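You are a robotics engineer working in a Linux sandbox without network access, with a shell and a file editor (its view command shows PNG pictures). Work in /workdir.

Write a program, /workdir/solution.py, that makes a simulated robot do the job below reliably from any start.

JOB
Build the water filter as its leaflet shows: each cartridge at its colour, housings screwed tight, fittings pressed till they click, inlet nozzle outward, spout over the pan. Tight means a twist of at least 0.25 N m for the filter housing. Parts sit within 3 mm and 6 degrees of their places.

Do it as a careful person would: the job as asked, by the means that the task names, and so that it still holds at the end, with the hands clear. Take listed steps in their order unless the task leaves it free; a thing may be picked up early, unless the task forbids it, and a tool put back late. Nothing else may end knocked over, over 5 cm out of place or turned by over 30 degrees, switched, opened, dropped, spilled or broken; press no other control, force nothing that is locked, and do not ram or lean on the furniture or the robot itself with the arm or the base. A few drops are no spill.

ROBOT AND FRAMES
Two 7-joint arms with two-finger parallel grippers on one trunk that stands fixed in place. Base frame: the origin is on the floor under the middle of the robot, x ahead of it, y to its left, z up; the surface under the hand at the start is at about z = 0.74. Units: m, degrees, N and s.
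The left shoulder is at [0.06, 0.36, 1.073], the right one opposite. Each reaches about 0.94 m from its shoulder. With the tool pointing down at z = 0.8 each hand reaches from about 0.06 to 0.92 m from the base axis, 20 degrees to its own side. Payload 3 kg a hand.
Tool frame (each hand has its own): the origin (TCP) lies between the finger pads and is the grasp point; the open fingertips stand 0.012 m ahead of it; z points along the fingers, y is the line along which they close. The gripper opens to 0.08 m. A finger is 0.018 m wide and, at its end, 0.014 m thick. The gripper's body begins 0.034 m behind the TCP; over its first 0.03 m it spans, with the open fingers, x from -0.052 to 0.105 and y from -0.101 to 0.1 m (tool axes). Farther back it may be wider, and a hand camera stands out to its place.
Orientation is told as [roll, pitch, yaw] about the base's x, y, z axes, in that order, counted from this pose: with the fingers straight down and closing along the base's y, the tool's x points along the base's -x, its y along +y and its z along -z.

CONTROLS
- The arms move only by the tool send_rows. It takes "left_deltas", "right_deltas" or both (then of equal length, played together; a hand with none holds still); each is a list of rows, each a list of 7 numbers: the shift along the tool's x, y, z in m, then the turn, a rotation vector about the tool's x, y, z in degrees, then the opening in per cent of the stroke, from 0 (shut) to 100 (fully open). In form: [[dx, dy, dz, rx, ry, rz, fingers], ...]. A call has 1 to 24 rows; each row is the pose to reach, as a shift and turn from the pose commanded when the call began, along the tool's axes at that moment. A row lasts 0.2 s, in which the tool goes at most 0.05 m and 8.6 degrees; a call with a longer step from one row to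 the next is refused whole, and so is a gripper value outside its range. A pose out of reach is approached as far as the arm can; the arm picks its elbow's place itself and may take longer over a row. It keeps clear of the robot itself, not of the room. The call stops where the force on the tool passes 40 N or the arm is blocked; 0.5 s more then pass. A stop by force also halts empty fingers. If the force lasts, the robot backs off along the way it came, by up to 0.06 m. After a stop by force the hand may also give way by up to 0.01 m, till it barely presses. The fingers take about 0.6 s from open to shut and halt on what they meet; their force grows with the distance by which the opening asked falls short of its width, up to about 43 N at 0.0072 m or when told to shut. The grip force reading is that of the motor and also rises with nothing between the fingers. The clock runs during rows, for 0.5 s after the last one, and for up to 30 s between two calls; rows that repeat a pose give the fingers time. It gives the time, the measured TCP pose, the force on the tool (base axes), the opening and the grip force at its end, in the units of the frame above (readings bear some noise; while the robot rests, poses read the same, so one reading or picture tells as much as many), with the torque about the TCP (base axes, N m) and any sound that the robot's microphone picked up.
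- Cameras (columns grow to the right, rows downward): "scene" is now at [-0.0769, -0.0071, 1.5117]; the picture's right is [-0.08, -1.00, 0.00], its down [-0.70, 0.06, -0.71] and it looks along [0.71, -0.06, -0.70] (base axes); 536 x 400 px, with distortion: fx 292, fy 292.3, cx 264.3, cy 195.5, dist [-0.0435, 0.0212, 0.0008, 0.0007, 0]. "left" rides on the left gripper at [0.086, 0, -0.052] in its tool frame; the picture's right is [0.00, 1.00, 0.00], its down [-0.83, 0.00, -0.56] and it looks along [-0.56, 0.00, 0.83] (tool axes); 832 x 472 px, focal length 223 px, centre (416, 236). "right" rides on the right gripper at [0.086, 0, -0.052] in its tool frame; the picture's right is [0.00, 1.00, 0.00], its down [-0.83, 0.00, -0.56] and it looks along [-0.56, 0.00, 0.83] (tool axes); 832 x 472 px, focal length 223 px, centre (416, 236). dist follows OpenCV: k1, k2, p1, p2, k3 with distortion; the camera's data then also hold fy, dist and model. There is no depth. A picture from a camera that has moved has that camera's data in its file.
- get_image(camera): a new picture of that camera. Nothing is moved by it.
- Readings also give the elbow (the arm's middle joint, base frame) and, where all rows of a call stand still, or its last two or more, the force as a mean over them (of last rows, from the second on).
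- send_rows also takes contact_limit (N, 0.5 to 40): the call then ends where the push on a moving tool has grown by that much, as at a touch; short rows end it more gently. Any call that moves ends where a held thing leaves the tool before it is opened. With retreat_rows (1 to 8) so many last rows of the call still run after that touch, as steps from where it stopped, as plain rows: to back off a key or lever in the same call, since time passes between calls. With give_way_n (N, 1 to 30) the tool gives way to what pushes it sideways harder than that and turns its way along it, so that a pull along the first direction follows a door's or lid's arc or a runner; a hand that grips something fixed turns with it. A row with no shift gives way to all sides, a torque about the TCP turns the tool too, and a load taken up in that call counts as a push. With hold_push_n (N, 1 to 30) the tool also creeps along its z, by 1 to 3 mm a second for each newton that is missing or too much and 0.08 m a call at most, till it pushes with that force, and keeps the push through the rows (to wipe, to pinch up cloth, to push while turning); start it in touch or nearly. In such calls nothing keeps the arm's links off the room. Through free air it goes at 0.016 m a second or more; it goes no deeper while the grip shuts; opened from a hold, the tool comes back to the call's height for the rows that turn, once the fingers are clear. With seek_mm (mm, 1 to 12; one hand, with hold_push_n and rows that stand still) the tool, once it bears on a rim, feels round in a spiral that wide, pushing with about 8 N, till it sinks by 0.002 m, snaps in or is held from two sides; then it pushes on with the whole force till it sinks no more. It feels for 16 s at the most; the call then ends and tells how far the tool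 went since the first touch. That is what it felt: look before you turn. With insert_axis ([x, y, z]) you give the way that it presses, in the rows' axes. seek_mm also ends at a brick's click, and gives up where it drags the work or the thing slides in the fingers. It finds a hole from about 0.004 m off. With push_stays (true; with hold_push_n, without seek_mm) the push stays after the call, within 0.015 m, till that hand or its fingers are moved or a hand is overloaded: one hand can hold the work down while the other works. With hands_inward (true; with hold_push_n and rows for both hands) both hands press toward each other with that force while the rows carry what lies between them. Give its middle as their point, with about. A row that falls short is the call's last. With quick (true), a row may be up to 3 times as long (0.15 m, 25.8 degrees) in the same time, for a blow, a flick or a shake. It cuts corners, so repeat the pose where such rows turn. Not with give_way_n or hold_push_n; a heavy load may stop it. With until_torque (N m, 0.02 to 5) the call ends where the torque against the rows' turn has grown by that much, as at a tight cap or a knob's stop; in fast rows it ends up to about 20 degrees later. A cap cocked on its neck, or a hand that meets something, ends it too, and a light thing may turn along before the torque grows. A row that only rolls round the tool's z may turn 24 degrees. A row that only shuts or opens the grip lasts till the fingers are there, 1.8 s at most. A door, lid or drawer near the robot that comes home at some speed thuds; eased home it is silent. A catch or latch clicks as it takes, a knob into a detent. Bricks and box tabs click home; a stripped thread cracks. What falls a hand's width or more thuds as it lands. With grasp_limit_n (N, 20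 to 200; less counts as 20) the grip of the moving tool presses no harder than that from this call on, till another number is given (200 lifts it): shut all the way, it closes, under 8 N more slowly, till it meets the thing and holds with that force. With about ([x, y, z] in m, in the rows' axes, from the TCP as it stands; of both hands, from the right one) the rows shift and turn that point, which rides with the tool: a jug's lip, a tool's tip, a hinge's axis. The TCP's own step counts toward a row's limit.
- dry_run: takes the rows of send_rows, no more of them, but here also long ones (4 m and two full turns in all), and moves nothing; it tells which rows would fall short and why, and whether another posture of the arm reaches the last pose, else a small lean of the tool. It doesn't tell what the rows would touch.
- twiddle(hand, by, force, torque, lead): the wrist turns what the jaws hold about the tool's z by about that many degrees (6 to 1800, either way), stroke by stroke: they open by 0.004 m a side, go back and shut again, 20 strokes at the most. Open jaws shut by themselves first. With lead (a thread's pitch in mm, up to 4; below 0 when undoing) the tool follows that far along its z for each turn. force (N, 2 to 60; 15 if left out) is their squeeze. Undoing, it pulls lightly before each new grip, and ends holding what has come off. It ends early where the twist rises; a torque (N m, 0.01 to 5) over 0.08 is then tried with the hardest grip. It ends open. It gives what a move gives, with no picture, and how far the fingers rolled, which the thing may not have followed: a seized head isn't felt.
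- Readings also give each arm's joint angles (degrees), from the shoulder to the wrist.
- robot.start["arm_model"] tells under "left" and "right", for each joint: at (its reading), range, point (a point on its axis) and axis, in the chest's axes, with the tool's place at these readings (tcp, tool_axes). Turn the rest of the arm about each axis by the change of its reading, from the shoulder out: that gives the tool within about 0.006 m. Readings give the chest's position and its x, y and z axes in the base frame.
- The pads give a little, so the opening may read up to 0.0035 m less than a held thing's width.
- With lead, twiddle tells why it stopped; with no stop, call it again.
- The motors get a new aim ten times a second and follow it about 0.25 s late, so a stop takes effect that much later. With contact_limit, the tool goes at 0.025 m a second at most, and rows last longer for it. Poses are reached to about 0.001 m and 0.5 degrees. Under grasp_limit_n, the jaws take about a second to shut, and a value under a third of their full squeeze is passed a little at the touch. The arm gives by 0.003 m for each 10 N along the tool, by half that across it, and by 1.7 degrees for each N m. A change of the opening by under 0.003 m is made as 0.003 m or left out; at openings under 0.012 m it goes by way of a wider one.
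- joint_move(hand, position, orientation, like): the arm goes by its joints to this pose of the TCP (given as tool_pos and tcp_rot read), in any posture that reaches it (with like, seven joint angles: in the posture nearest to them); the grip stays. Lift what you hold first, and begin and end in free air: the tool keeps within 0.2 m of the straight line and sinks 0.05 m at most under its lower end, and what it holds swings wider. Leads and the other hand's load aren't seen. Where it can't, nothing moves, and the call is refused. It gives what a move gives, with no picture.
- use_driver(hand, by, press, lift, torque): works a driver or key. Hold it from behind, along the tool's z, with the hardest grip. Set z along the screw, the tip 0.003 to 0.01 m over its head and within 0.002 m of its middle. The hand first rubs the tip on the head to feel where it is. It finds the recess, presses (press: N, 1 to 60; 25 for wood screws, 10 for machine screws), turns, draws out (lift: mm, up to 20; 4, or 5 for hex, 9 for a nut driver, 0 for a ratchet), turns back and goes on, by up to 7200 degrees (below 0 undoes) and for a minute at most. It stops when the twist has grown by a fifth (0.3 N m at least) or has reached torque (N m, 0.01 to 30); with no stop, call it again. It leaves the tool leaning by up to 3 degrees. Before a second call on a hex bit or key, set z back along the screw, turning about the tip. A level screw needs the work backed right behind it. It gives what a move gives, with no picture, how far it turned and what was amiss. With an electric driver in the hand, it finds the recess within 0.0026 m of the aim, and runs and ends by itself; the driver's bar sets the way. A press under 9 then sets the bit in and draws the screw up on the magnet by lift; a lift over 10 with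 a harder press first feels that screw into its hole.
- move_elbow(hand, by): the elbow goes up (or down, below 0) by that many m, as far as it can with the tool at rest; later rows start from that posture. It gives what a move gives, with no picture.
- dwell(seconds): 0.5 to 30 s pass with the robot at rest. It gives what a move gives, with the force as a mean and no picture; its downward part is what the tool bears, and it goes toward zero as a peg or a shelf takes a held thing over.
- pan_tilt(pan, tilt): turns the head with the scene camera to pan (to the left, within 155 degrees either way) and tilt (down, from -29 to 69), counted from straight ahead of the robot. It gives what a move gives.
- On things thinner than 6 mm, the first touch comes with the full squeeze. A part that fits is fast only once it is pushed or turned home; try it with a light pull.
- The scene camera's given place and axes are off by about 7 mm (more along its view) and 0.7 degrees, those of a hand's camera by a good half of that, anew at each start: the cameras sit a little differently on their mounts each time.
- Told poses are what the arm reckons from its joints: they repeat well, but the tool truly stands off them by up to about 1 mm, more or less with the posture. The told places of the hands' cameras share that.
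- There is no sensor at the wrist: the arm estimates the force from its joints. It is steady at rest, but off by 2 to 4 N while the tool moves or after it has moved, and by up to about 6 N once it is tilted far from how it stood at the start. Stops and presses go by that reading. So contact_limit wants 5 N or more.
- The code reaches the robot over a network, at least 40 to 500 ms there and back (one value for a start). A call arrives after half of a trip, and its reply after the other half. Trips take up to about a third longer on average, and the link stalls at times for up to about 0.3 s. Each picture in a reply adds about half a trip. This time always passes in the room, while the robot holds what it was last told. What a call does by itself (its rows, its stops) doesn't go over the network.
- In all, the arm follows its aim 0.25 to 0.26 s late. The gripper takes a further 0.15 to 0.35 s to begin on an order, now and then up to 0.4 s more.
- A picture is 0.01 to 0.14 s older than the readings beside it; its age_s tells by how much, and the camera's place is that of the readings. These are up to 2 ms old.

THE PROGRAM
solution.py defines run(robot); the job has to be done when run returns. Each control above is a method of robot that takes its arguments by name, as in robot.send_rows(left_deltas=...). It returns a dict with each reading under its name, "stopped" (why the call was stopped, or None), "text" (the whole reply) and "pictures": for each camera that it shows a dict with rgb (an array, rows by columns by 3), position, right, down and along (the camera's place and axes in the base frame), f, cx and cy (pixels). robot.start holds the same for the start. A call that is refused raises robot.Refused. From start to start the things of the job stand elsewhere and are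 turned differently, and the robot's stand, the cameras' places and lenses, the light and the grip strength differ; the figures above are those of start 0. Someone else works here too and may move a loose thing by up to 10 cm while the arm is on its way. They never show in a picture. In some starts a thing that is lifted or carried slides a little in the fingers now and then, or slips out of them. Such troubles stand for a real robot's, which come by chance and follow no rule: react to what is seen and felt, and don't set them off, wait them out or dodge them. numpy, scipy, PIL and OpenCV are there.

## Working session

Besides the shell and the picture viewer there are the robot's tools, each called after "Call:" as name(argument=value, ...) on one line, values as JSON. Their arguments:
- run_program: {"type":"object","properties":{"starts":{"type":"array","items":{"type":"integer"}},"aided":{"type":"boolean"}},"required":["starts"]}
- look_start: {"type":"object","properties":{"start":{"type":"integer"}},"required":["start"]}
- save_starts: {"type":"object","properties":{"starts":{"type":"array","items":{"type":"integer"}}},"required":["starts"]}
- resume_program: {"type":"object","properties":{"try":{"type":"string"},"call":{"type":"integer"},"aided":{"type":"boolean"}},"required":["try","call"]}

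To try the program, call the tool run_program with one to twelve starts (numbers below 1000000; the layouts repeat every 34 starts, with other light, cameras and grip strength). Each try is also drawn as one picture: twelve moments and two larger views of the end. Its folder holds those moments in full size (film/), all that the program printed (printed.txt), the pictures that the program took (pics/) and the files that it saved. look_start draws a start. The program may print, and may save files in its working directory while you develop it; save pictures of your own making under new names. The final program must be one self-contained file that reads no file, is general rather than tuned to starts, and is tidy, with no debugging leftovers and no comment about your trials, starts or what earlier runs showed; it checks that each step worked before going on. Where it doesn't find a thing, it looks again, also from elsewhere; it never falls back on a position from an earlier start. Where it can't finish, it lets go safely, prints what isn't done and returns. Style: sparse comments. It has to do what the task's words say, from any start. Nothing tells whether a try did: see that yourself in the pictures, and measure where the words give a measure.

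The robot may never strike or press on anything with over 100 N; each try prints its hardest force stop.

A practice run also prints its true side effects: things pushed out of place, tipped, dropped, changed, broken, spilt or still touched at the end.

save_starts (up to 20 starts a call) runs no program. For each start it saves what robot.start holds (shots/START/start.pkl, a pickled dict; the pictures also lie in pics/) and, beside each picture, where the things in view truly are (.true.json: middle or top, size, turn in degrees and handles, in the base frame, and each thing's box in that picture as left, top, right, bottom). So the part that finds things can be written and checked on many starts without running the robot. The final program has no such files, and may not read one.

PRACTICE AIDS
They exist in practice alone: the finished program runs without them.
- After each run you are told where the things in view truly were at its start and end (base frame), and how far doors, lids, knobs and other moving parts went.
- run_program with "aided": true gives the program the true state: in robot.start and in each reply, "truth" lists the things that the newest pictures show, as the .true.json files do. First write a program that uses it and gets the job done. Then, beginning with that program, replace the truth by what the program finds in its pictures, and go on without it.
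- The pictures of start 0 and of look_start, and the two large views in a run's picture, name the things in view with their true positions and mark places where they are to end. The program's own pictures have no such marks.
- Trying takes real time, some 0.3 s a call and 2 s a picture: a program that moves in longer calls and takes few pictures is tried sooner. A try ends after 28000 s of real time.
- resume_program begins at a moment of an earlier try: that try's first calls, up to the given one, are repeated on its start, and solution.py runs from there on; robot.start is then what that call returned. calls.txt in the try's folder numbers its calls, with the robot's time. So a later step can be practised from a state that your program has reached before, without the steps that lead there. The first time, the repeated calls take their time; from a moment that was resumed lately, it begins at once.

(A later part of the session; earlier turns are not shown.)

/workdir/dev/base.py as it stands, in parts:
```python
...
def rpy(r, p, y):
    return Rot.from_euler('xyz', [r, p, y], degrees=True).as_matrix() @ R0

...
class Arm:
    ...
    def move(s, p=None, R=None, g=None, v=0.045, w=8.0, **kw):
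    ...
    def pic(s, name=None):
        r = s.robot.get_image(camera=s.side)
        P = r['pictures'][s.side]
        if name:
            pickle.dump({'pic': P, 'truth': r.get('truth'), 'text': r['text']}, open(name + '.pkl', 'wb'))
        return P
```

View /tmp/l006.png

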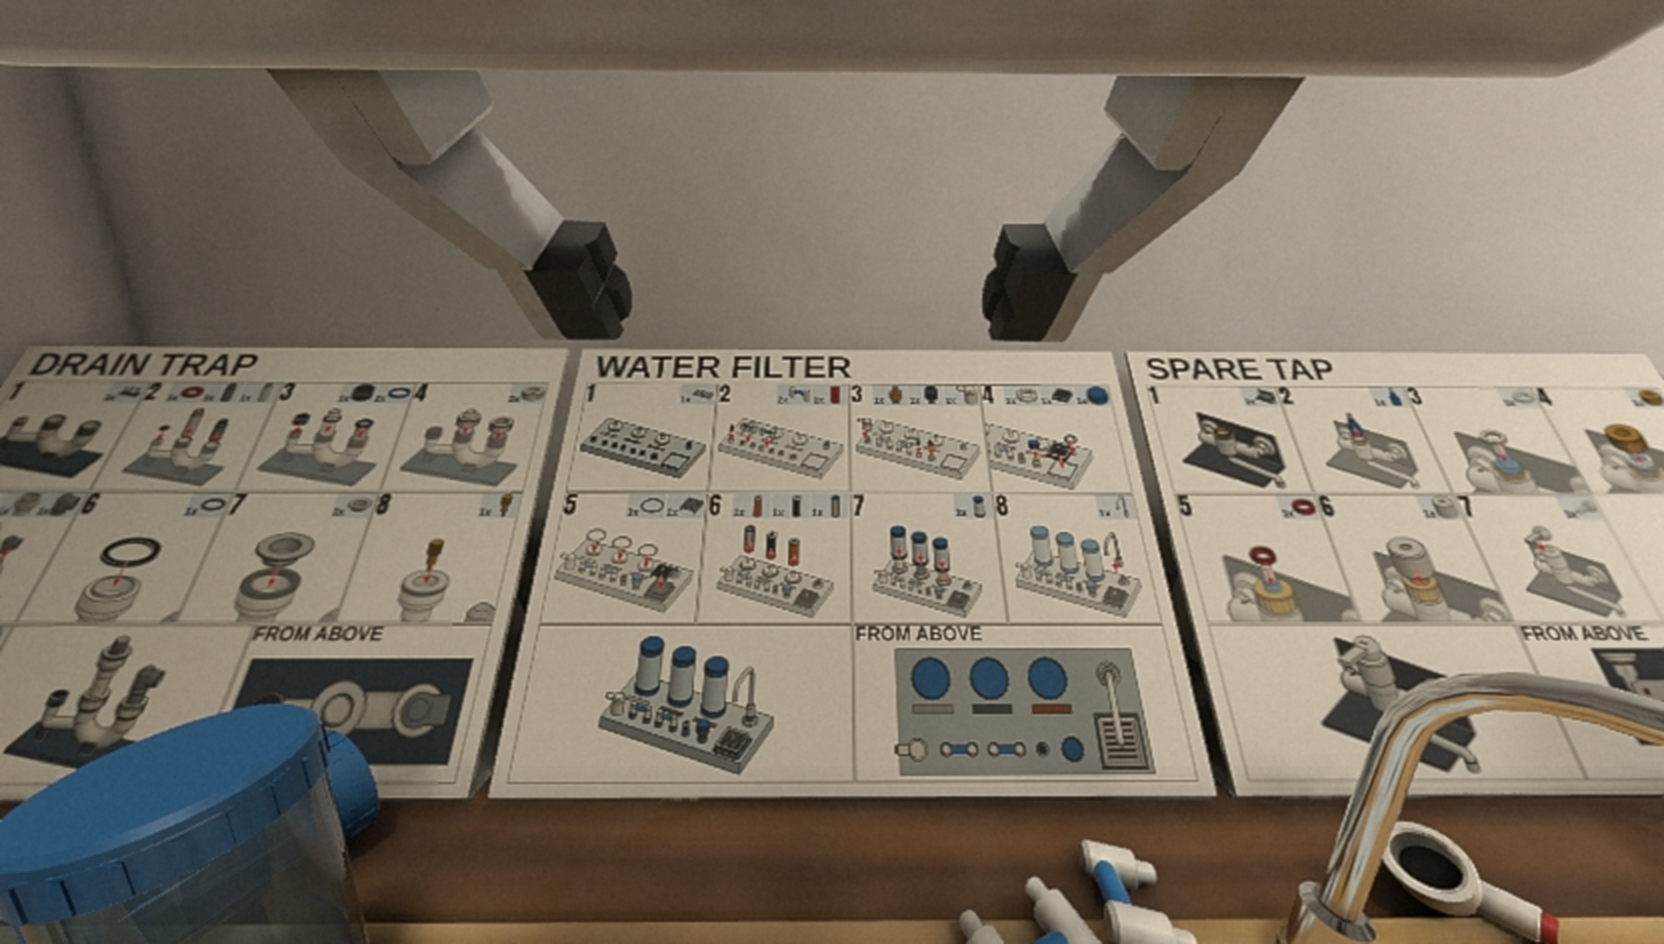

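View /tmp/l008.png

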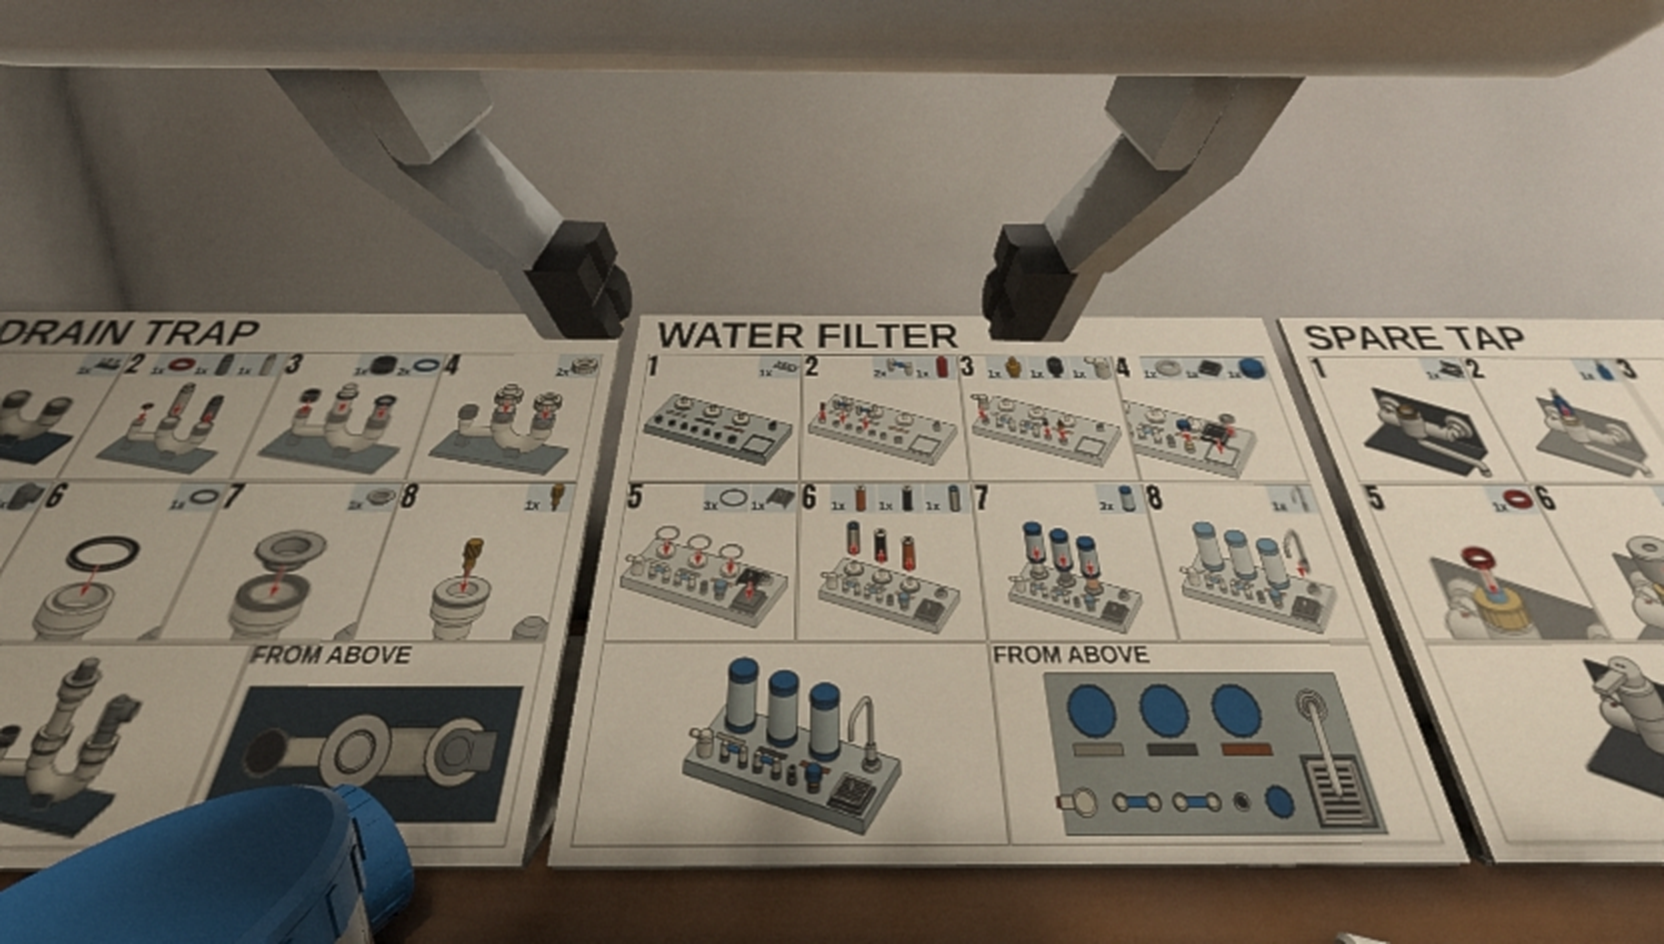

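View /tmp/l013.png

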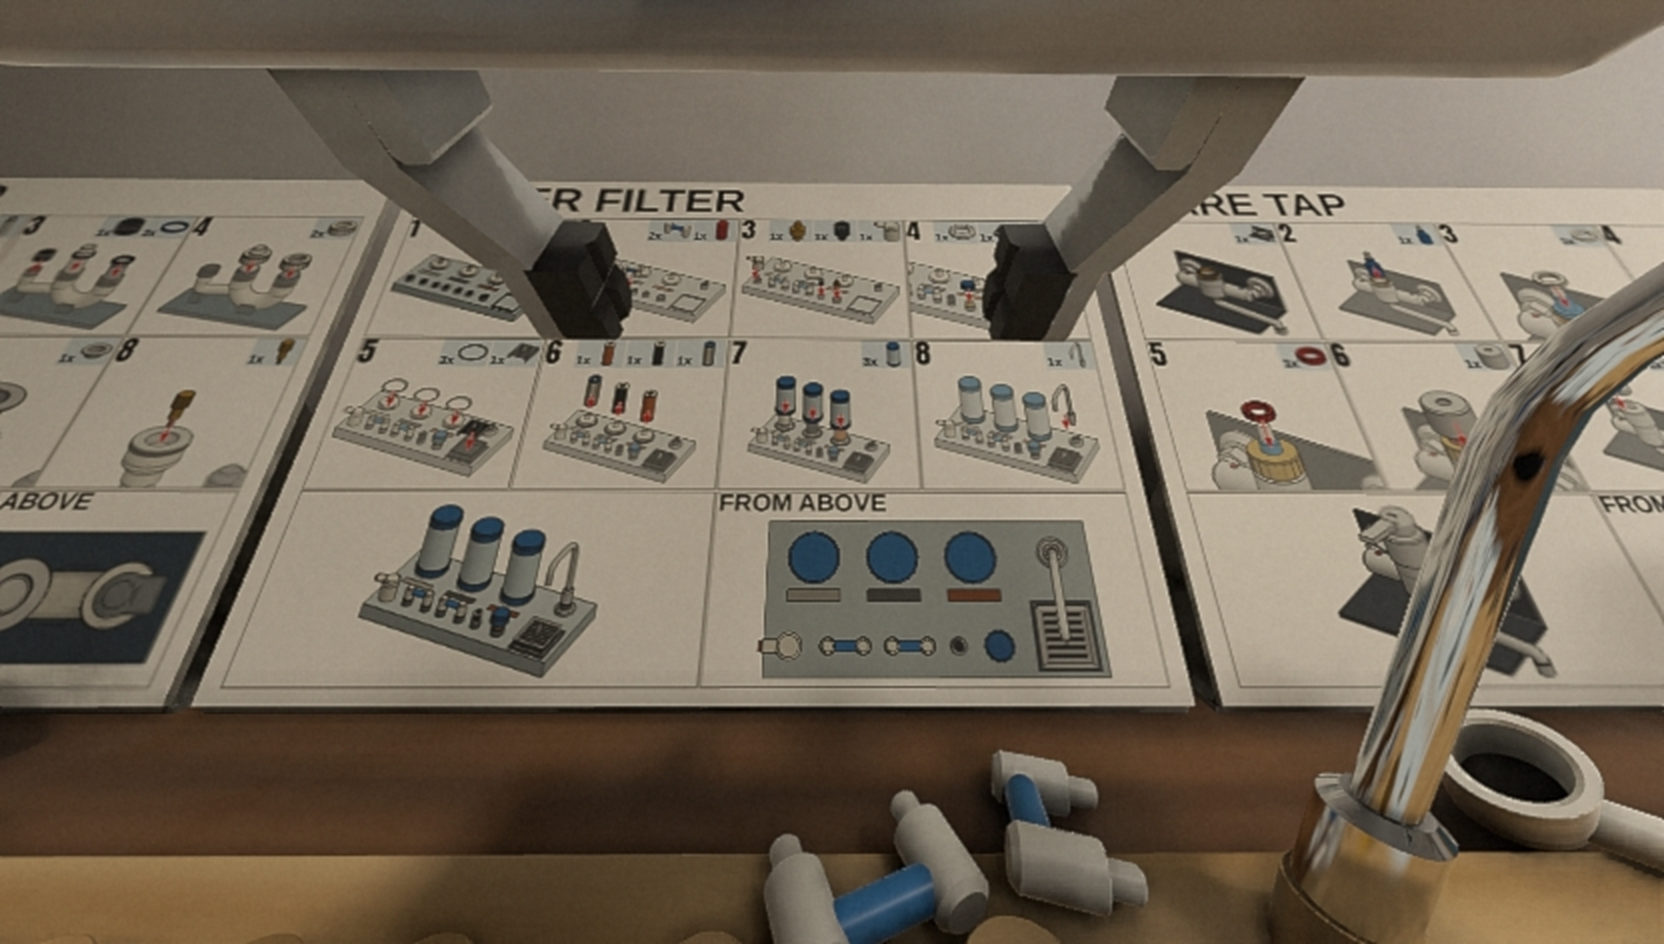

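View /tmp/l019.png

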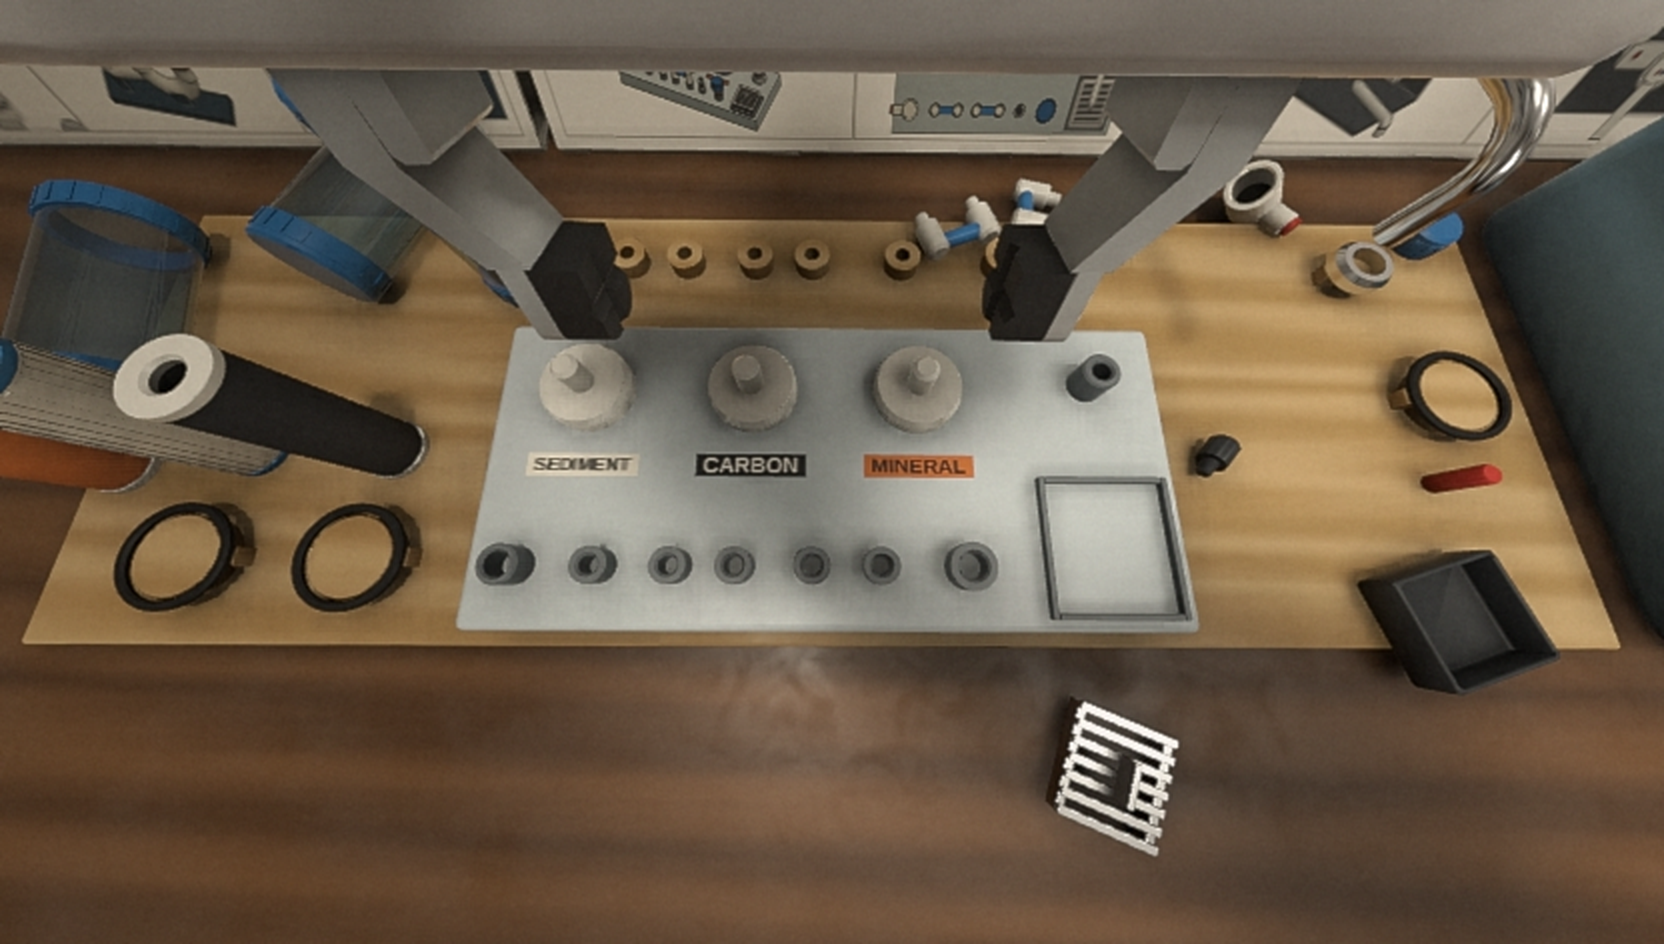

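View /tmp/l023.png

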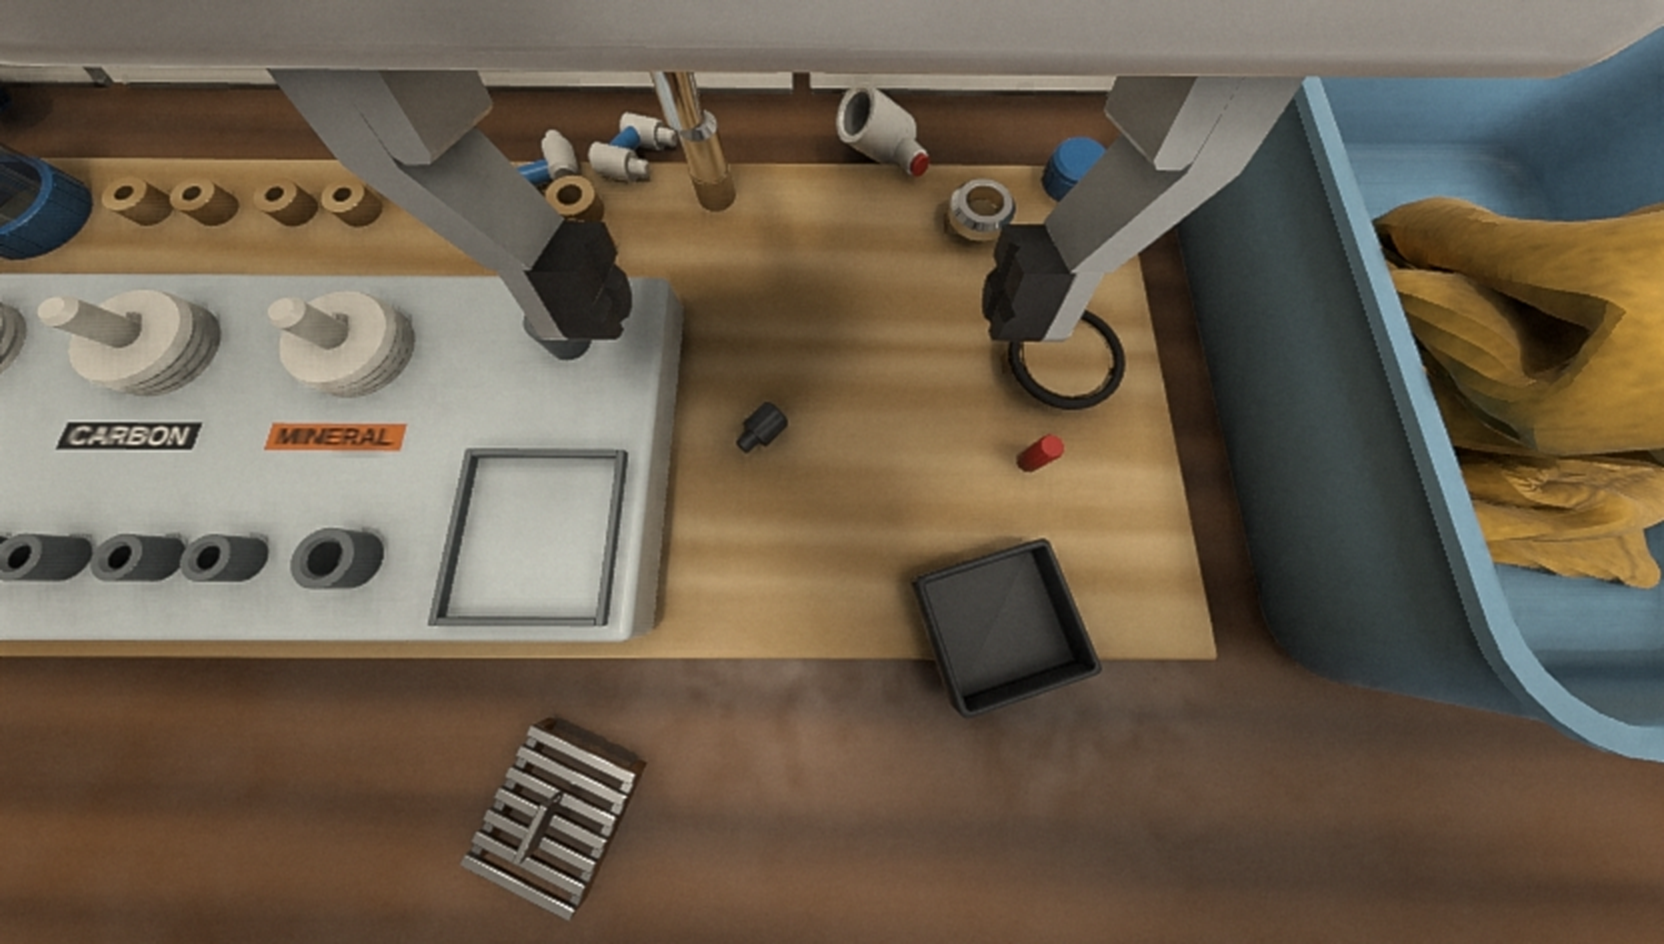

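View /tmp/l026.png

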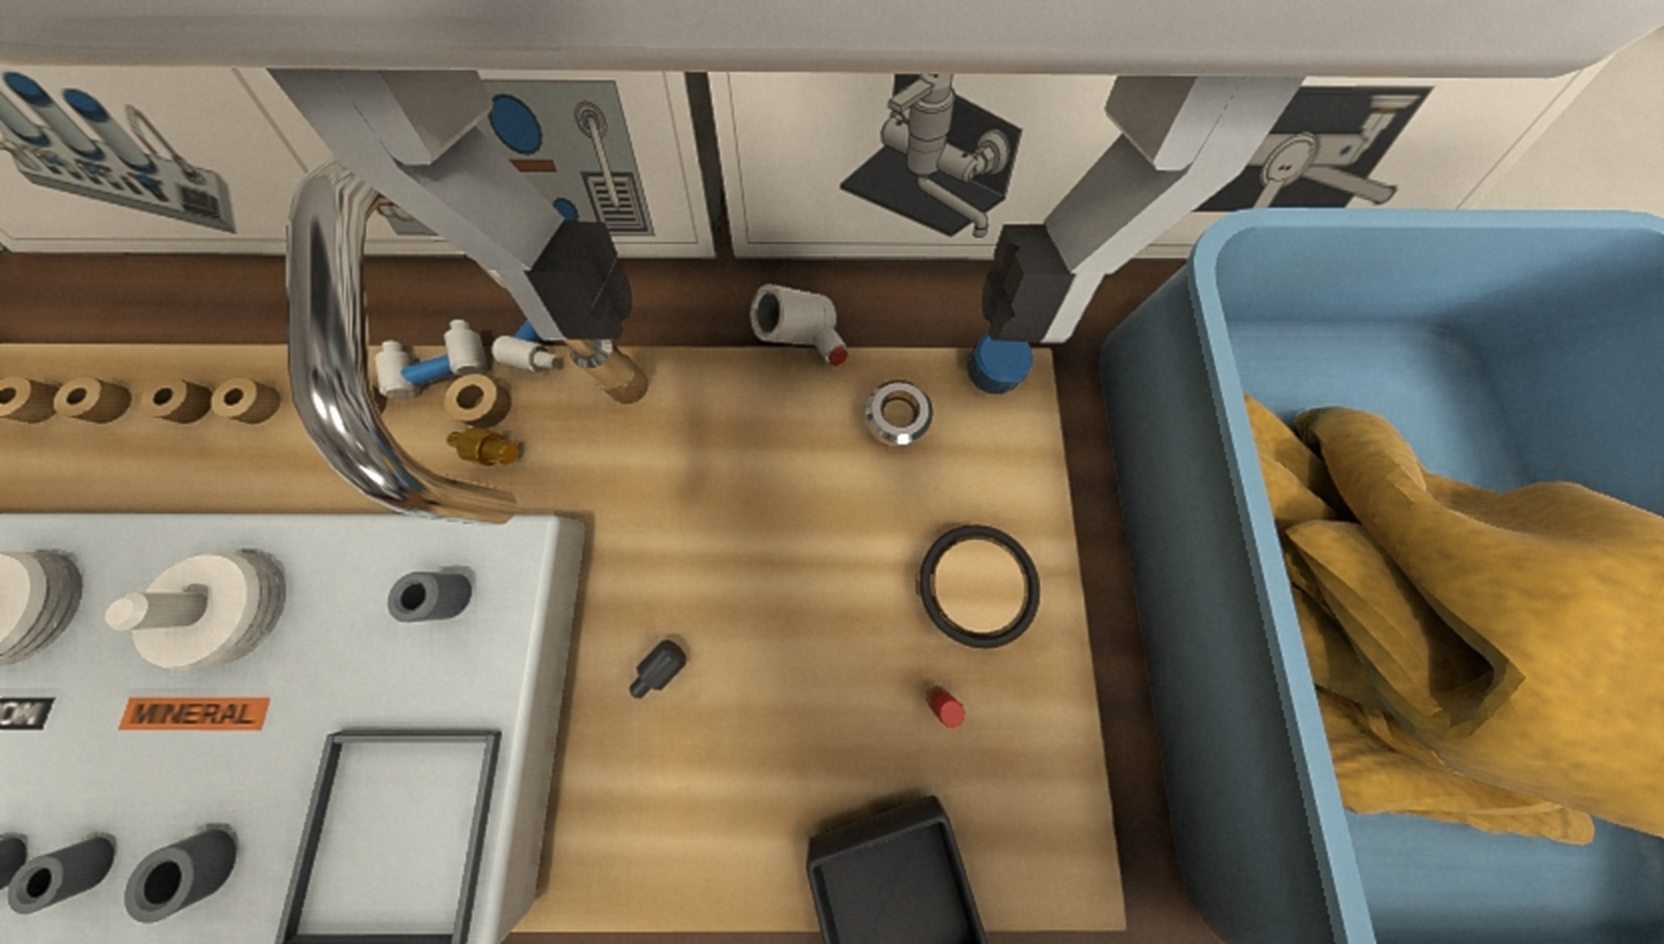

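```bash
cd /workdir; python3 -c "
import pickle, json, collections
by=collections.defaultdict(list)
for i in range(20):
    s=pickle.load(open(f'shots/{i}/start.pkl','rb'))
    print(i, [(c,p['rgb'].shape[:2],p['f'],p['cx'],p['cy'],p.get('dist') is not None) for c,p in s['pictures'].items() if c!='scene'], end=' ')
    seen={}
    for c in ['scene','left','right']:
        for t in json.load(open(f'shots/{i}/pics/000_{c}.true.json'))['things']:
            seen[(t['name'],tuple(t['centre']))]=t
    col=[t for t in seen.values() if t['name']=='spout collar']
    print(len(seen), col[0]['centre'], col[0]['yaw'])
    o=col[0]['centre']
    for t in seen.values(): by[t['name']].append((i,round(t['centre'][0]-o[0]+0.763,3),round(t['centre'][1]-o[1]-0.335,3),t['centre'][2],int(t['yaw']),t['tilt']))
for k,v in by.items():
    if k in('sealing ring','spout collar'): print(k,set(x[1:] for x in v)); continue
    print(k); print('  ',' '.join(str(x).replace(' ','') for x in v))
"
```

```text
0 [('right', (472, 832), 223.4, 416.0, 236.0, False), ('left', (472, 832), 223.4, 416.0, 236.0, False)] 16 [0.813, -0.435, 0.762] -90.0
1 [('right', (472, 832), 223.4, 416.0, 236.0, False), ('left', (472, 832), 223.4, 416.0, 236.0, False)] 16 [0.763, -0.335, 0.762] -90.0
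2 [('right', (472, 832), 223.4, 416.0, 236.0, False), ('left', (472, 832), 223.4, 416.0, 236.0, False)] 16 [0.763, -0.335, 0.762] -90.0
3 [('right', (472, 832), 223.4, 416.0, 236.0, False), ('left', (472, 832), 223.4, 416.0, 236.0, False)] 16 [0.763, -0.335, 0.762] -90.0
4 [('right', (472, 832), 223.4, 416.0, 236.0, False), ('left', (472, 832), 223.4, 416.0, 236.0, False)] 16 [0.763, -0.285, 0.762] -90.0
5 [('right', (472, 832), 223.4, 416.0, 236.0, False), ('left', (472, 832), 223.4, 416.0, 236.0, False)] 16 [0.763, -0.385, 0.762] -90.0
6 [('right', (472, 832), 223.4, 416.0, 236.0, False), ('left', (472, 832), 223.4, 416.0, 236.0, False)] 16 [0.813, -0.435, 0.762] -90.0
7 [('right', (472, 832), 223.4, 416.0, 236.0, False), ('left', (472, 832), 223.4, 416.0, 236.0, False)] 16 [0.763, -0.235, 0.762] -90.0
8 [('right', (472, 832), 223.4, 416.0, 236.0, False), ('left', (472, 832), 223.4, 416.0, 236.0, False)] 16 [0.763, -0.385, 0.762] -90.0
9 [('right', (472, 832), 223.4, 416.0, 236.0, False), ('left', (472, 832), 223.4, 416.0, 236.0, False)] 16 [0.763, -0.335, 0.762] -90.0
10 [('right', (472, 832), 223.4, 416.0, 236.0, False), ('left', (472, 832), 223.4, 416.0, 236.0, False)] 16 [0.763, -0.385, 0.762] -90.0
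11 [('right', (472, 832), 223.4, 416.0, 236.0, False), ('left', (472, 832), 223.4, 416.0, 236.0, False)] 16 [0.763, -0.285, 0.762] -90.0
12 [('right', (472, 832), 223.4, 416.0, 236.0, False), ('left', (472, 832), 223.4, 416.0, 236.0, False)] 16 [0.763, -0.335, 0.762] -90.0
13 [('right', (472, 832), 223.4, 416.0, 236.0, False), ('left', (472, 832), 223.4, 416.0, 236.0, False)] 16 [0.763, -0.335, 0.762] -90.0
14 [('right', (472, 832), 223.4, 416.0, 236.0, False), ('left', (472, 832), 223.4, 416.0, 236.0, False)] 16 [0.763, -0.385, 0.762] -90.0
15 [('right', (472, 832), 223.4, 416.0, 236.0, False), ('left', (472, 832), 223.4, 416.0, 236.0, False)] 16 [0.763, -0.185, 0.762] -90.0
16 [('right', (472, 832), 223.4, 416.0, 236.0, False), ('left', (472, 832), 223.4, 416.0, 236.0, False)] 16 [0.763, -0.385, 0.762] -90.0
17 [('right', (472, 832), 223.4, 416.0, 236.0, False), ('left', (472, 832), 223.4, 416.0, 236.0, False)] 16 [0.763, -0.185, 0.762] -90.0
18 [('right', (472, 832), 223.4, 416.0, 236.0, False), ('left', (472, 832), 223.4, 416.0, 236.0, False)] 16 [0.763, -0.235, 0.762] -90.0
19 [('right', (472, 832), 223.4, 416.0, 236.0, False), ('left', (472, 832), 223.4, 416.0, 236.0, False)] 16 [0.813, -0.335, 0.762] -90.0
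sealing ring {(0.678, -0.37, 0.76, -90, 0), (0.583, 0.245, 0.76, -90, 0), (0.583, 0.335, 0.76, -90, 0)}
sediment cartridge
   (0,0.645,0.323,0.796,-84,0) (1,0.668,0.32,0.796,-172,0) (2,0.702,0.284,0.796,-152,0) (3,0.678,0.279,0.796,88,0) (4,0.661,0.282,0.796,87,0) (5,0.668,0.292,0.796,-90,0) (6,0.685,0.279,0.796,-161,0) (7,0.66,0.303,0.796,153,0) (8,0.652,0.292,0.796,-165,0) (9,0.668,0.292,0.796,-90,0) (10,0.704,0.284,0.796,-72,0) (11,0.643,0.301,0.796,-180,0) (12,0.665,0.277,0.796,-70,0) (13,0.668,0.292,0.796,-90,0) (14,0.701,0.292,0.796,-62,0) (15,0.668,0.292,0.796,-90,0) (16,0.668,0.292,0.796,-90,0) (17,0.7,0.275,0.796,115,0) (18,0.709,0.281,0.796,-118,0) (19,0.668,0.292,0.796,-90,0)
carbon cartridge
   (0,0.644,0.244,0.796,2,0) (1,0.668,0.224,0.796,-90,0) (2,0.699,0.22,0.796,44,0) (3,0.668,0.224,0.796,-90,0) (4,0.668,0.224,0.796,-90,0) (5,0.653,0.241,0.796,-144,0) (6,0.668,0.224,0.796,-90,0) (7,0.664,0.205,0.796,-19,0) (8,0.668,0.224,0.796,-90,0) (9,0.668,0.224,0.796,-90,0) (10,0.668,0.224,0.796,-90,0) (11,0.668,0.24,0.796,-27,0) (12,0.668,0.224,0.796,-90,0) (13,0.654,0.219,0.796,-7,0) (14,0.681,0.22,0.796,163,0) (15,0.668,0.224,0.796,-90,0) (16,0.697,0.214,0.796,1,0) (17,0.668,0.224,0.796,-90,0) (18,0.668,0.224,0.796,-90,0) (19,0.668,0.224,0.796,-90,0)
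mineral cartridge
   (0,0.635,0.394,0.796,-90,0) (1,0.727,0.38,0.796,10,0) (2,0.668,0.36,0.796,-90,0) (3,0.668,0.36,0.796,-90,0) (4,0.668,0.36,0.796,-90,0) (5,0.668,0.36,0.796,-90,0) (6,0.672,0.387,0.796,-111,0) (7,0.649,0.377,0.796,11,0) (8,0.659,0.379,0.796,134,0) (9,0.58,0.394,0.796,1,0) (10,0.676,0.39,0.796,-68,0) (11,0.693,0.355,0.796,164,0) (12,0.668,0.36,0.796,-90,0) (13,0.697,0.347,0.796,-110,0) (14,0.717,0.356,0.796,-113,0) (15,0.735,0.392,0.796,144,0) (16,0.652,0.347,0.796,-87,0) (17,0.736,0.394,0.796,172,0) (18,0.733,0.383,0.796,49,0) (19,0.712,0.351,0.796,-70,0)
inlet sieve
   (0,0.627,-0.35,0.762,-178,0) (1,0.803,-0.33,0.762,-160,0) (2,0.802,-0.405,0.762,-179,0) (3,0.735,-0.272,0.762,-149,0) (4,0.725,-0.404,0.762,33,0) (5,0.82,-0.362,0.753,40,0) (6,0.821,-0.379,0.753,176,0) (7,0.774,-0.3,0.762,-80,0) (8,0.628,-0.404,0.762,-22,0) (9,0.691,-0.261,0.762,117,0) (10,0.817,-0.414,0.753,-92,0) (11,0.743,-0.438,0.745,-180,90) (12,0.788,-0.258,0.762,24,0) (13,0.763,-0.291,0.762,-22,0) (14,0.819,-0.272,0.753,7,0) (15,0.644,-0.258,0.762,105,0) (16,0.802,-0.322,0.762,149,0) (17,0.697,-0.303,0.762,-29,0) (18,0.736,-0.395,0.762,-66,0) (19,0.759,-0.407,0.762,-84,0)
drip pan
   (0,0.554,-0.327,0.758,17,0) (1,0.593,-0.25,0.758,-90,0) (2,0.577,-0.283,0.758,116,0) (3,0.437,-0.148,0.749,105,0) (4,0.614,-0.283,0.758,25,0) (5,0.565,-0.248,0.758,-169,0) (6,0.507,-0.237,0.754,113,8) (7,0.506,-0.313,0.754,13,8) (8,0.519,-0.281,0.755,-127,9) (9,0.602,-0.293,0.758,96,0) (10,0.433,-0.161,0.749,172,0) (11,0.585,-0.348,0.758,-66,0) (12,0.401,-0.225,0.749,-176,0) (13,0.513,-0.295,0.755,-137,8) (14,0.512,-0.281,0.754,134,8) (15,0.407,-0.113,0.749,19,0) (16,0.457,-0.166,0.749,-109,0) (17,0.417,-0.237,0.749,-113,0) (18,0.593,-0.25,0.758,-90,0) (19,0.473,-0.135,0.749,179,0)
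drip grid
   (0,0.48,-0.145,0.752,-112,0) (1,0.431,-0.213,0.752,-154,0) (2,0.556,-0.374,0.761,26,0) (3,0.531,-0.348,0.757,180,12) (4,0.423,-0.183,0.752,-95,0) (5,0.478,-0.336,0.752,-160,0) (6,0.57,-0.406,0.761,15,0) (7,0.459,-0.175,0.752,-148,0) (8,0.537,-0.366,0.757,-6,12) (9,0.507,-0.343,0.757,37,12) (10,0.618,-0.29,0.761,118,0) (11,0.451,-0.262,0.752,-171,0) (12,0.451,-0.382,0.752,-114,0) (13,0.537,-0.389,0.757,-33,12) (14,0.477,-0.126,0.752,-73,0) (15,0.594,-0.385,0.761,15,0) (16,0.563,-0.305,0.761,-77,0) (17,0.531,-0.392,0.757,-45,12) (18,0.542,-0.372,0.761,58,0) (19,0.568,-0.368,0.761,-33,0)
spout collar {(0.763, -0.335, 0.762, -90, 0)}
filter housing
   (0,0.717,0.396,0.776,18,90) (0,0.8,0.271,0.775,0,88) (0,0.765,0.184,0.809,-90,0) (1,0.811,0.35,0.774,-103,97) (1,0.807,0.269,0.776,0,99) (1,0.852,0.126,0.767,0,90) (2,0.783,0.371,0.775,0,89) (2,0.765,0.272,0.809,-90,0) (2,0.79,0.166,0.775,0,89) (3,0.734,0.38,0.775,90,89) (3,0.759,0.255,0.776,0,90) (3,0.765,0.184,0.809,-90,0) (4,0.777,0.394,0.775,90,91) (4,0.756,0.301,0.776,-1,90) (4,0.841,0.165,0.768,-10,90) (5,0.838,0.393,0.767,13,90) (5,0.769,0.284,0.775,0,89) (5,0.798,0.199,0.775,0,88) (6,0.746,0.361,0.776,-142,90) (6,0.748,0.263,0.776,31,90) (6,0.835,0.145,0.771,-12,86) (7,0.848,0.376,0.768,-3,90) (7,0.765,0.272,0.809,-90,0) (7,0.802,0.189,0.776,0,98) (8,0.788,0.36,0.775,0,92) (8,0.765,0.272,0.809,-90,0) (8,0.765,0.184,0.809,-90,0) (9,0.781,0.374,0.776,37,90) (9,0.78,0.286,0.775,0,89) (9,0.765,0.184,0.809,-90,0) (10,0.766,0.395,0.775,0,89) (10,0.822,0.285,0.773,0,95) (10,0.765,0.184,0.809,-90,0) (11,0.835,0.379,0.768,10,90) (11,0.765,0.272,0.809,-90,0) (11,0.794,0.195,0.775,0,91) (12,0.792,0.383,0.775,0,89) (12,0.78,0.272,0.775,0,89) (12,0.774,0.181,0.776,48,90) (13,0.787,0.359,0.775,0,89) (13,0.765,0.272,0.809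,-90,0) (13,0.802,0.154,0.776,-42,90) (14,0.788,0.358,0.776,0,90) (14,0.79,0.26,0.775,0,89) (14,0.765,0.184,0.809,-90,0) (15,0.819,0.351,0.773,0,95) (15,0.782,0.256,0.775,0,91) (15,0.765,0.184,0.809,-90,0) (16,0.746,0.384,0.776,7,90) (16,0.765,0.272,0.809,-90,0) (16,0.765,0.184,0.809,-90,0) (17,0.846,0.368,0.768,0,90) (17,0.765,0.272,0.809,-90,0) (17,0.852,0.182,0.767,0,90) (18,0.813,0.373,0.775,43,96) (18,0.782,0.271,0.776,-35,91) (18,0.765,0.184,0.809,-90,0) (19,0.797,0.37,0.776,-17,91) (19,0.812,0.281,0.775,30,88) (19,0.83,0.176,0.772,-21,95)
link tube
   (0,0.796,-0.085,0.756,-69,90) (0,0.814,-0.142,0.752,165,90) (1,0.826,-0.121,0.751,-111,67) (1,0.804,0.025,0.756,-94,90) (2,0.811,0.024,0.753,-166,82) (2,0.837,0.07,0.747,-159,90) (3,0.833,0.034,0.747,-103,90) (3,0.747,0.003,0.756,103,90) (4,0.761,-0.15,0.756,171,90) (4,0.751,0.012,0.756,-117,90) (5,0.82,0.123,0.752,176,90) (5,0.819,0.002,0.752,-58,89) (6,0.815,-0.049,0.752,131,90) (6,0.824,-0.108,0.752,-171,90) (7,0.739,0.14,0.756,149,90) (7,0.738,-0.096,0.756,-98,90) (8,0.838,-0.191,0.747,79,90) (8,0.741,0.092,0.756,54,90) (9,0.823,-0.095,0.752,-21,90) (9,0.754,-0.091,0.756,40,90) (10,0.837,0.048,0.747,-133,90) (10,0.772,0.104,0.764,-165,0) (11,0.82,-0.036,0.752,133,90) (11,0.835,0.07,0.747,3,90) (12,0.794,0.079,0.756,77,90) (12,0.838,-0.198,0.747,99,90) (13,0.74,0.111,0.756,101,90) (13,0.775,-0.082,0.756,3,90) (14,0.804,-0.016,0.754,-155,72) (14,0.822,0.048,0.752,-162,90) (15,0.829,0.006,0.747,83,90) (15,0.763,-0.119,0.766,93,6) (16,0.805,0.066,0.753,29,81) (16,0.836,0.13,0.747,-83,90) (17,0.841,0.069,0.747,-106,90) (17,0.767,-0.018,0.756,178,90) (18,0.833,0.178,0.747,-93,90) (18,0.82,0.041,0.753,108,121) (19,0.771,0.105,0.766,-90,0) (19,0.798,0.037,0.756,-100,90)
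inlet elbow
   (0,0.811,-0.285,0.762,30,131) (1,0.699,-0.279,0.76,-115,90) (2,0.716,-0.282,0.76,-17,90) (3,0.819,-0.393,0.754,-7,89) (4,0.789,-0.276,0.76,-161,90) (5,0.779,-0.407,0.76,-13,90) (6,0.678,-0.246,0.769,-90,0) (7,0.628,-0.235,0.76,149,90) (8,0.652,-0.283,0.76,-1,90) (9,0.825,-0.273,0.755,92,107) (10,0.678,-0.246,0.769,-90,0) (11,0.802,-0.284,0.757,154,90) (12,0.637,-0.252,0.76,114,90) (13,0.666,-0.302,0.76,156,90) (14,0.623,-0.222,0.76,13,90) (15,0.678,-0.246,0.769,-90,0) (16,0.669,-0.29,0.76,-133,90) (17,0.632,-0.235,0.76,-8,90) (18,0.672,-0.309,0.76,132,90) (19,0.819,-0.257,0.754,-10,89)
```

```bash
cd /workdir
cat dev/base.py > solution.py; cat >> solution.py <<'EOF'

def look(A, target, dist, yaw, tilt, name):
    # camera axis tilted by `tilt` from straight down, heading `yaw`
    R = Rot.from_euler('z', yaw, degrees=True).as_matrix() @ rpy(0, 34.26 - tilt, 0)
    along = R @ np.array([-0.563, 0, 0.8265])
    c = np.array(target) - along * dist
    p = c - R @ np.array([0.086, 0, -0.052])
    r = A.move(p, R)
    print(name, p.round(3), r['stopped'], [l for l in r['text'].split('\n') if 'reach' in l])
    A.robot.dwell(seconds=0.5)
    A.pic(name)

def run(robot):
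    import time
    t0 = time.time()
    L, Rr = Arm(robot, 'left'), Arm(robot, 'right')
    Rr.move([0.35, -0.4, 1.1])
    k = 0
    for tg, d, yaw, tilt in [((0.63, 0.05, 0.78), 0.27, 0, 15), ((0.63, 0.05, 0.78), 0.27, -40, 30), ((0.63, 0.05, 0.78), 0.27, -80, 40), ((0.63, 0.05, 0.78), 0.27, 40, 30),
        ((0.63, 0.05, 0.78), 0.22, 0, 55), ((0.6, 0.1, 0.78), 0.17, 0, 30), ((0.6, 0.0, 0.78), 0.17, 0, 30), ((0.6, -0.08, 0.78), 0.18, -20, 30), ((0.6, 0.05, 0.78), 0.16, 0, 70), ((0.6, -0.05, 0.78), 0.16, 0, 70),
        ((0.58, 0.27, 0.76), 0.2, 0, 50), ((0.72, 0.3, 0.78), 0.28, 0, 30), ((0.75, 0.25, 0.78), 0.28, 30, 30), ((0.75, 0.05, 0.76), 0.25, -20, 25)]:
        look(L, tg, d, yaw, tilt, f'L{k:02d}'); k += 1
    L.move([0.5, 0.1, 1.05], rpy(0, 0, 0))
    for g in (50, 20, 0):
        L.move(g=g); L.pic(f'Lg{g}')
    L.move(g=100)
    L.move([0.45, 0.12, 1.05], rpy(-80, 0, 0))
    Rr.move([0.42, -0.12, 1.0])
    for y in (0, 45, 90, -45, -90):
        Rr.move(R=rpy(0, 0, y)); L.pic(f'G{y}')
    Rr.move(R=rpy(70, 0, 0)); L.pic('Gfront')
    Rr.move([0.42, -0.3, 1.05], rpy(0, 0, 0))
    L.move([0.4, 0.4, 1.1], rpy(0, 0, 0))
    k = 0
    for tg, d, yaw, tilt in [((0.63, -0.1, 0.78), 0.28, 0, 15), ((0.63, -0.1, 0.78), 0.28, 50, 30), ((0.63, -0.1, 0.78), 0.28, -40, 30), ((0.7, -0.3, 0.76), 0.28, 0, 20), ((0.7, -0.3, 0.76), 0.2, 0, 45),
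        ((0.6, -0.27, 0.76), 0.18, 0, 30), ((0.43, -0.21, 0.75), 0.15, 0, 30), ((0.43, -0.21, 0.75), 0.15, 70, 50), ((0.43, -0.21, 0.75), 0.15, -60, 50), ((0.6, -0.25, 0.76), 0.18, 0, 70)]:
        look(Rr, tg, d, yaw, tilt, f'R{k:02d}'); k += 1
    print('real', time.time() - t0)
EOF
```

```text
(no output)
```

Call:
run_program(starts=[1], aided=true)

```text
start 1: the program ran to its end; ended at 120 s after 97 calls; force stops 0; side effects: none; picture: runs/003_start1/film.png
truly, at the start (base frame, m): sealing ring middle [0.583, 0.335, 0.76], turned -90.0 degrees; sediment cartridge middle [0.668, 0.32, 0.796], turned -172.0 degrees; sealing ring middle [0.583, 0.245, 0.76], turned -90.0 degrees; carbon cartridge middle [0.668, 0.224, 0.796], turned -90.0 degrees; sealing ring middle [0.678, -0.37, 0.76], turned -90.0 degrees; mineral cartridge middle [0.727, 0.38, 0.796], turned 10.0 degrees; inlet sieve middle [0.803, -0.33, 0.762], turned -160.0 degrees; drip pan middle [0.593, -0.25, 0.758], turned -90.0 degrees; drip grid middle [0.431, -0.213, 0.752], turned -154.0 degrees; spout collar middle [0.763, -0.335, 0.762], turned -90.0 degrees; filter housing middle [0.811, 0.35, 0.774], turned -103.0 degrees; filter housing middle [0.807, 0.269, 0.776], turned 0.0 degrees; filter housing middle [0.852, 0.126, 0.767], turned 0.0 degrees; link tube middle [0.826, -0.121, 0.751], turned -111.0 degrees; link tube middle [0.804, 0.025, 0.756], turned -94.0 degrees; inlet elbow middle [0.699, -0.279, 0.76], turned -115.0 degrees
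truly, at the end (base frame, m): sealing ring middle [0.583, 0.335, 0.76], turned -90.0 degrees; sediment cartridge middle [0.668, 0.32, 0.796], turned -172.0 degrees; sealing ring middle [0.583, 0.245, 0.76], turned -90.0 degrees; carbon cartridge middle [0.668, 0.224, 0.796], turned -90.0 degrees; sealing ring middle [0.678, -0.37, 0.76], turned -90.0 degrees; mineral cartridge middle [0.727, 0.38, 0.796], turned 10.0 degrees; inlet sieve middle [0.803, -0.33, 0.762], turned -160.0 degrees; drip pan middle [0.593, -0.25, 0.758], turned -90.0 degrees; drip grid middle [0.431, -0.213, 0.752], turned -154.0 degrees; spout collar middle [0.763, -0.335, 0.762], turned -90.0 degrees; filter housing middle [0.811, 0.35, 0.774], turned -103.0 degrees; filter housing middle [0.807, 0.269, 0.776], turned 0.0 degrees; filter housing middle [0.852, 0.126, 0.767], turned 0.0 degrees; link tube middle [0.826, -0.121, 0.751], turned -111.0 degrees; link tube middle [0.804, 0.025, 0.756], turned -94.0 degrees; inlet elbow middle [0.699, -0.279, 0.76], turned -115.0 degrees
L00 [0.624 0.05  0.963] None []
L01 [0.589 0.084 0.956] None []
L02 [0.616 0.132 0.944] None []
L03 [0.589 0.016 0.956] None []
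L04 [0.549 0.05  0.888] None []
L05 [0.597 0.1   0.869] None []
L06 [0.597 0.    0.869] None []
L07 [ 0.592 -0.077  0.878] None []
L08 [0.55  0.05  0.843] None []
L09 [ 0.55  -0.05   0.843] None []
L10 [0.524 0.27  0.862] None []
L11 [0.662 0.3   0.964] None []
L12 [0.7   0.221 0.964] None []
L13 [0.723 0.06  0.921] None []
R00 [ 0.622 -0.1    0.973] None []
R01 [ 0.593 -0.145  0.964] None []
R02 [ 0.585 -0.063  0.964] None []
R03 [ 0.675 -0.3    0.952] None []
R04 [ 0.653 -0.3    0.866] None []
R05 [ 0.592 -0.27   0.858] None []
R06 [ 0.437 -0.21   0.822] None []
R07 [ 0.424 -0.227  0.82 ] None []
R08 [ 0.421 -0.194  0.82 ] None []
R09 [ 0.531 -0.25   0.83 ] None []
real 47.8668577671051
```

```bash
cd /workdir/runs; ls; ls */ | head -80
```

```text
002_start0
003_start1
002_start0/:
calls.txt
film
film.png
pics
printed.txt
solution.py

003_start1/:
G-45.pkl
G-90.pkl
G0.pkl
G45.pkl
G90.pkl
Gfront.pkl
L00.pkl
L01.pkl
L02.pkl
L03.pkl
L04.pkl
L05.pkl
L06.pkl
L07.pkl
L08.pkl
L09.pkl
L10.pkl
L11.pkl
L12.pkl
L13.pkl
Lg0.pkl
Lg20.pkl
Lg50.pkl
R00.pkl
R01.pkl
R02.pkl
R03.pkl
R04.pkl
R05.pkl
R06.pkl
R07.pkl
R08.pkl
R09.pkl
calls.txt
film
film.png
pics
printed.txt
solution.py
```

```bash
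cd /workdir; cat > dev/view.py <<'EOF'
import pickle, numpy as np, cv2
def load(p):
    d = pickle.load(open(p, 'rb')); return d['pic'] if 'pic' in d else d
def sheet(ims, cols, out, scale=1.0):
    ims = [cv2.resize(i, None, fx=scale, fy=scale, interpolation=cv2.INTER_CUBIC if scale > 1 else cv2.INTER_AREA) if scale != 1 else i for i in ims]
    h = max(i.shape[0] for i in ims); w = max(i.shape[1] for i in ims)
    W = np.zeros((h * ((len(ims) + cols - 1) // cols), w * cols, 3), np.uint8)
    for k, i in enumerate(ims): W[(k // cols) * h:(k // cols) * h + i.shape[0], (k % cols) * w:(k % cols) * w + i.shape[1]] = i
    cv2.imwrite(out, W[..., ::-1])
EOF
cd dev; python3 -c "
from view import *
D='../runs/003_start1/'
names=set()
import glob
for f in glob.glob(D+'*.pkl'):
    for t in pickle.load(open(f,'rb'))['truth']: names.add(t['name'])
print(names)
sheet([load(D+n+'.pkl')['rgb'][::-1,::-1] for n in ['G0','G45','G90','G-45','G-90','Gfront']],2,'/tmp/a.png')
sheet([load(D+n+'.pkl')['rgb'][::-1,::-1] for n in ['L05','L08','L09','L10','L12','L13','R04','R07']],2,'/tmp/b.png')
"
```

```text
{'mineral cartridge', 'drip grid', 'tap valve', 'drip pan', 'inlet elbow', 'sediment cartridge', 'sealing ring', 'spout collar', 'inlet sieve', 'filter housing', 'link tube', 'flush stopper', 'carbon cartridge'}
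```

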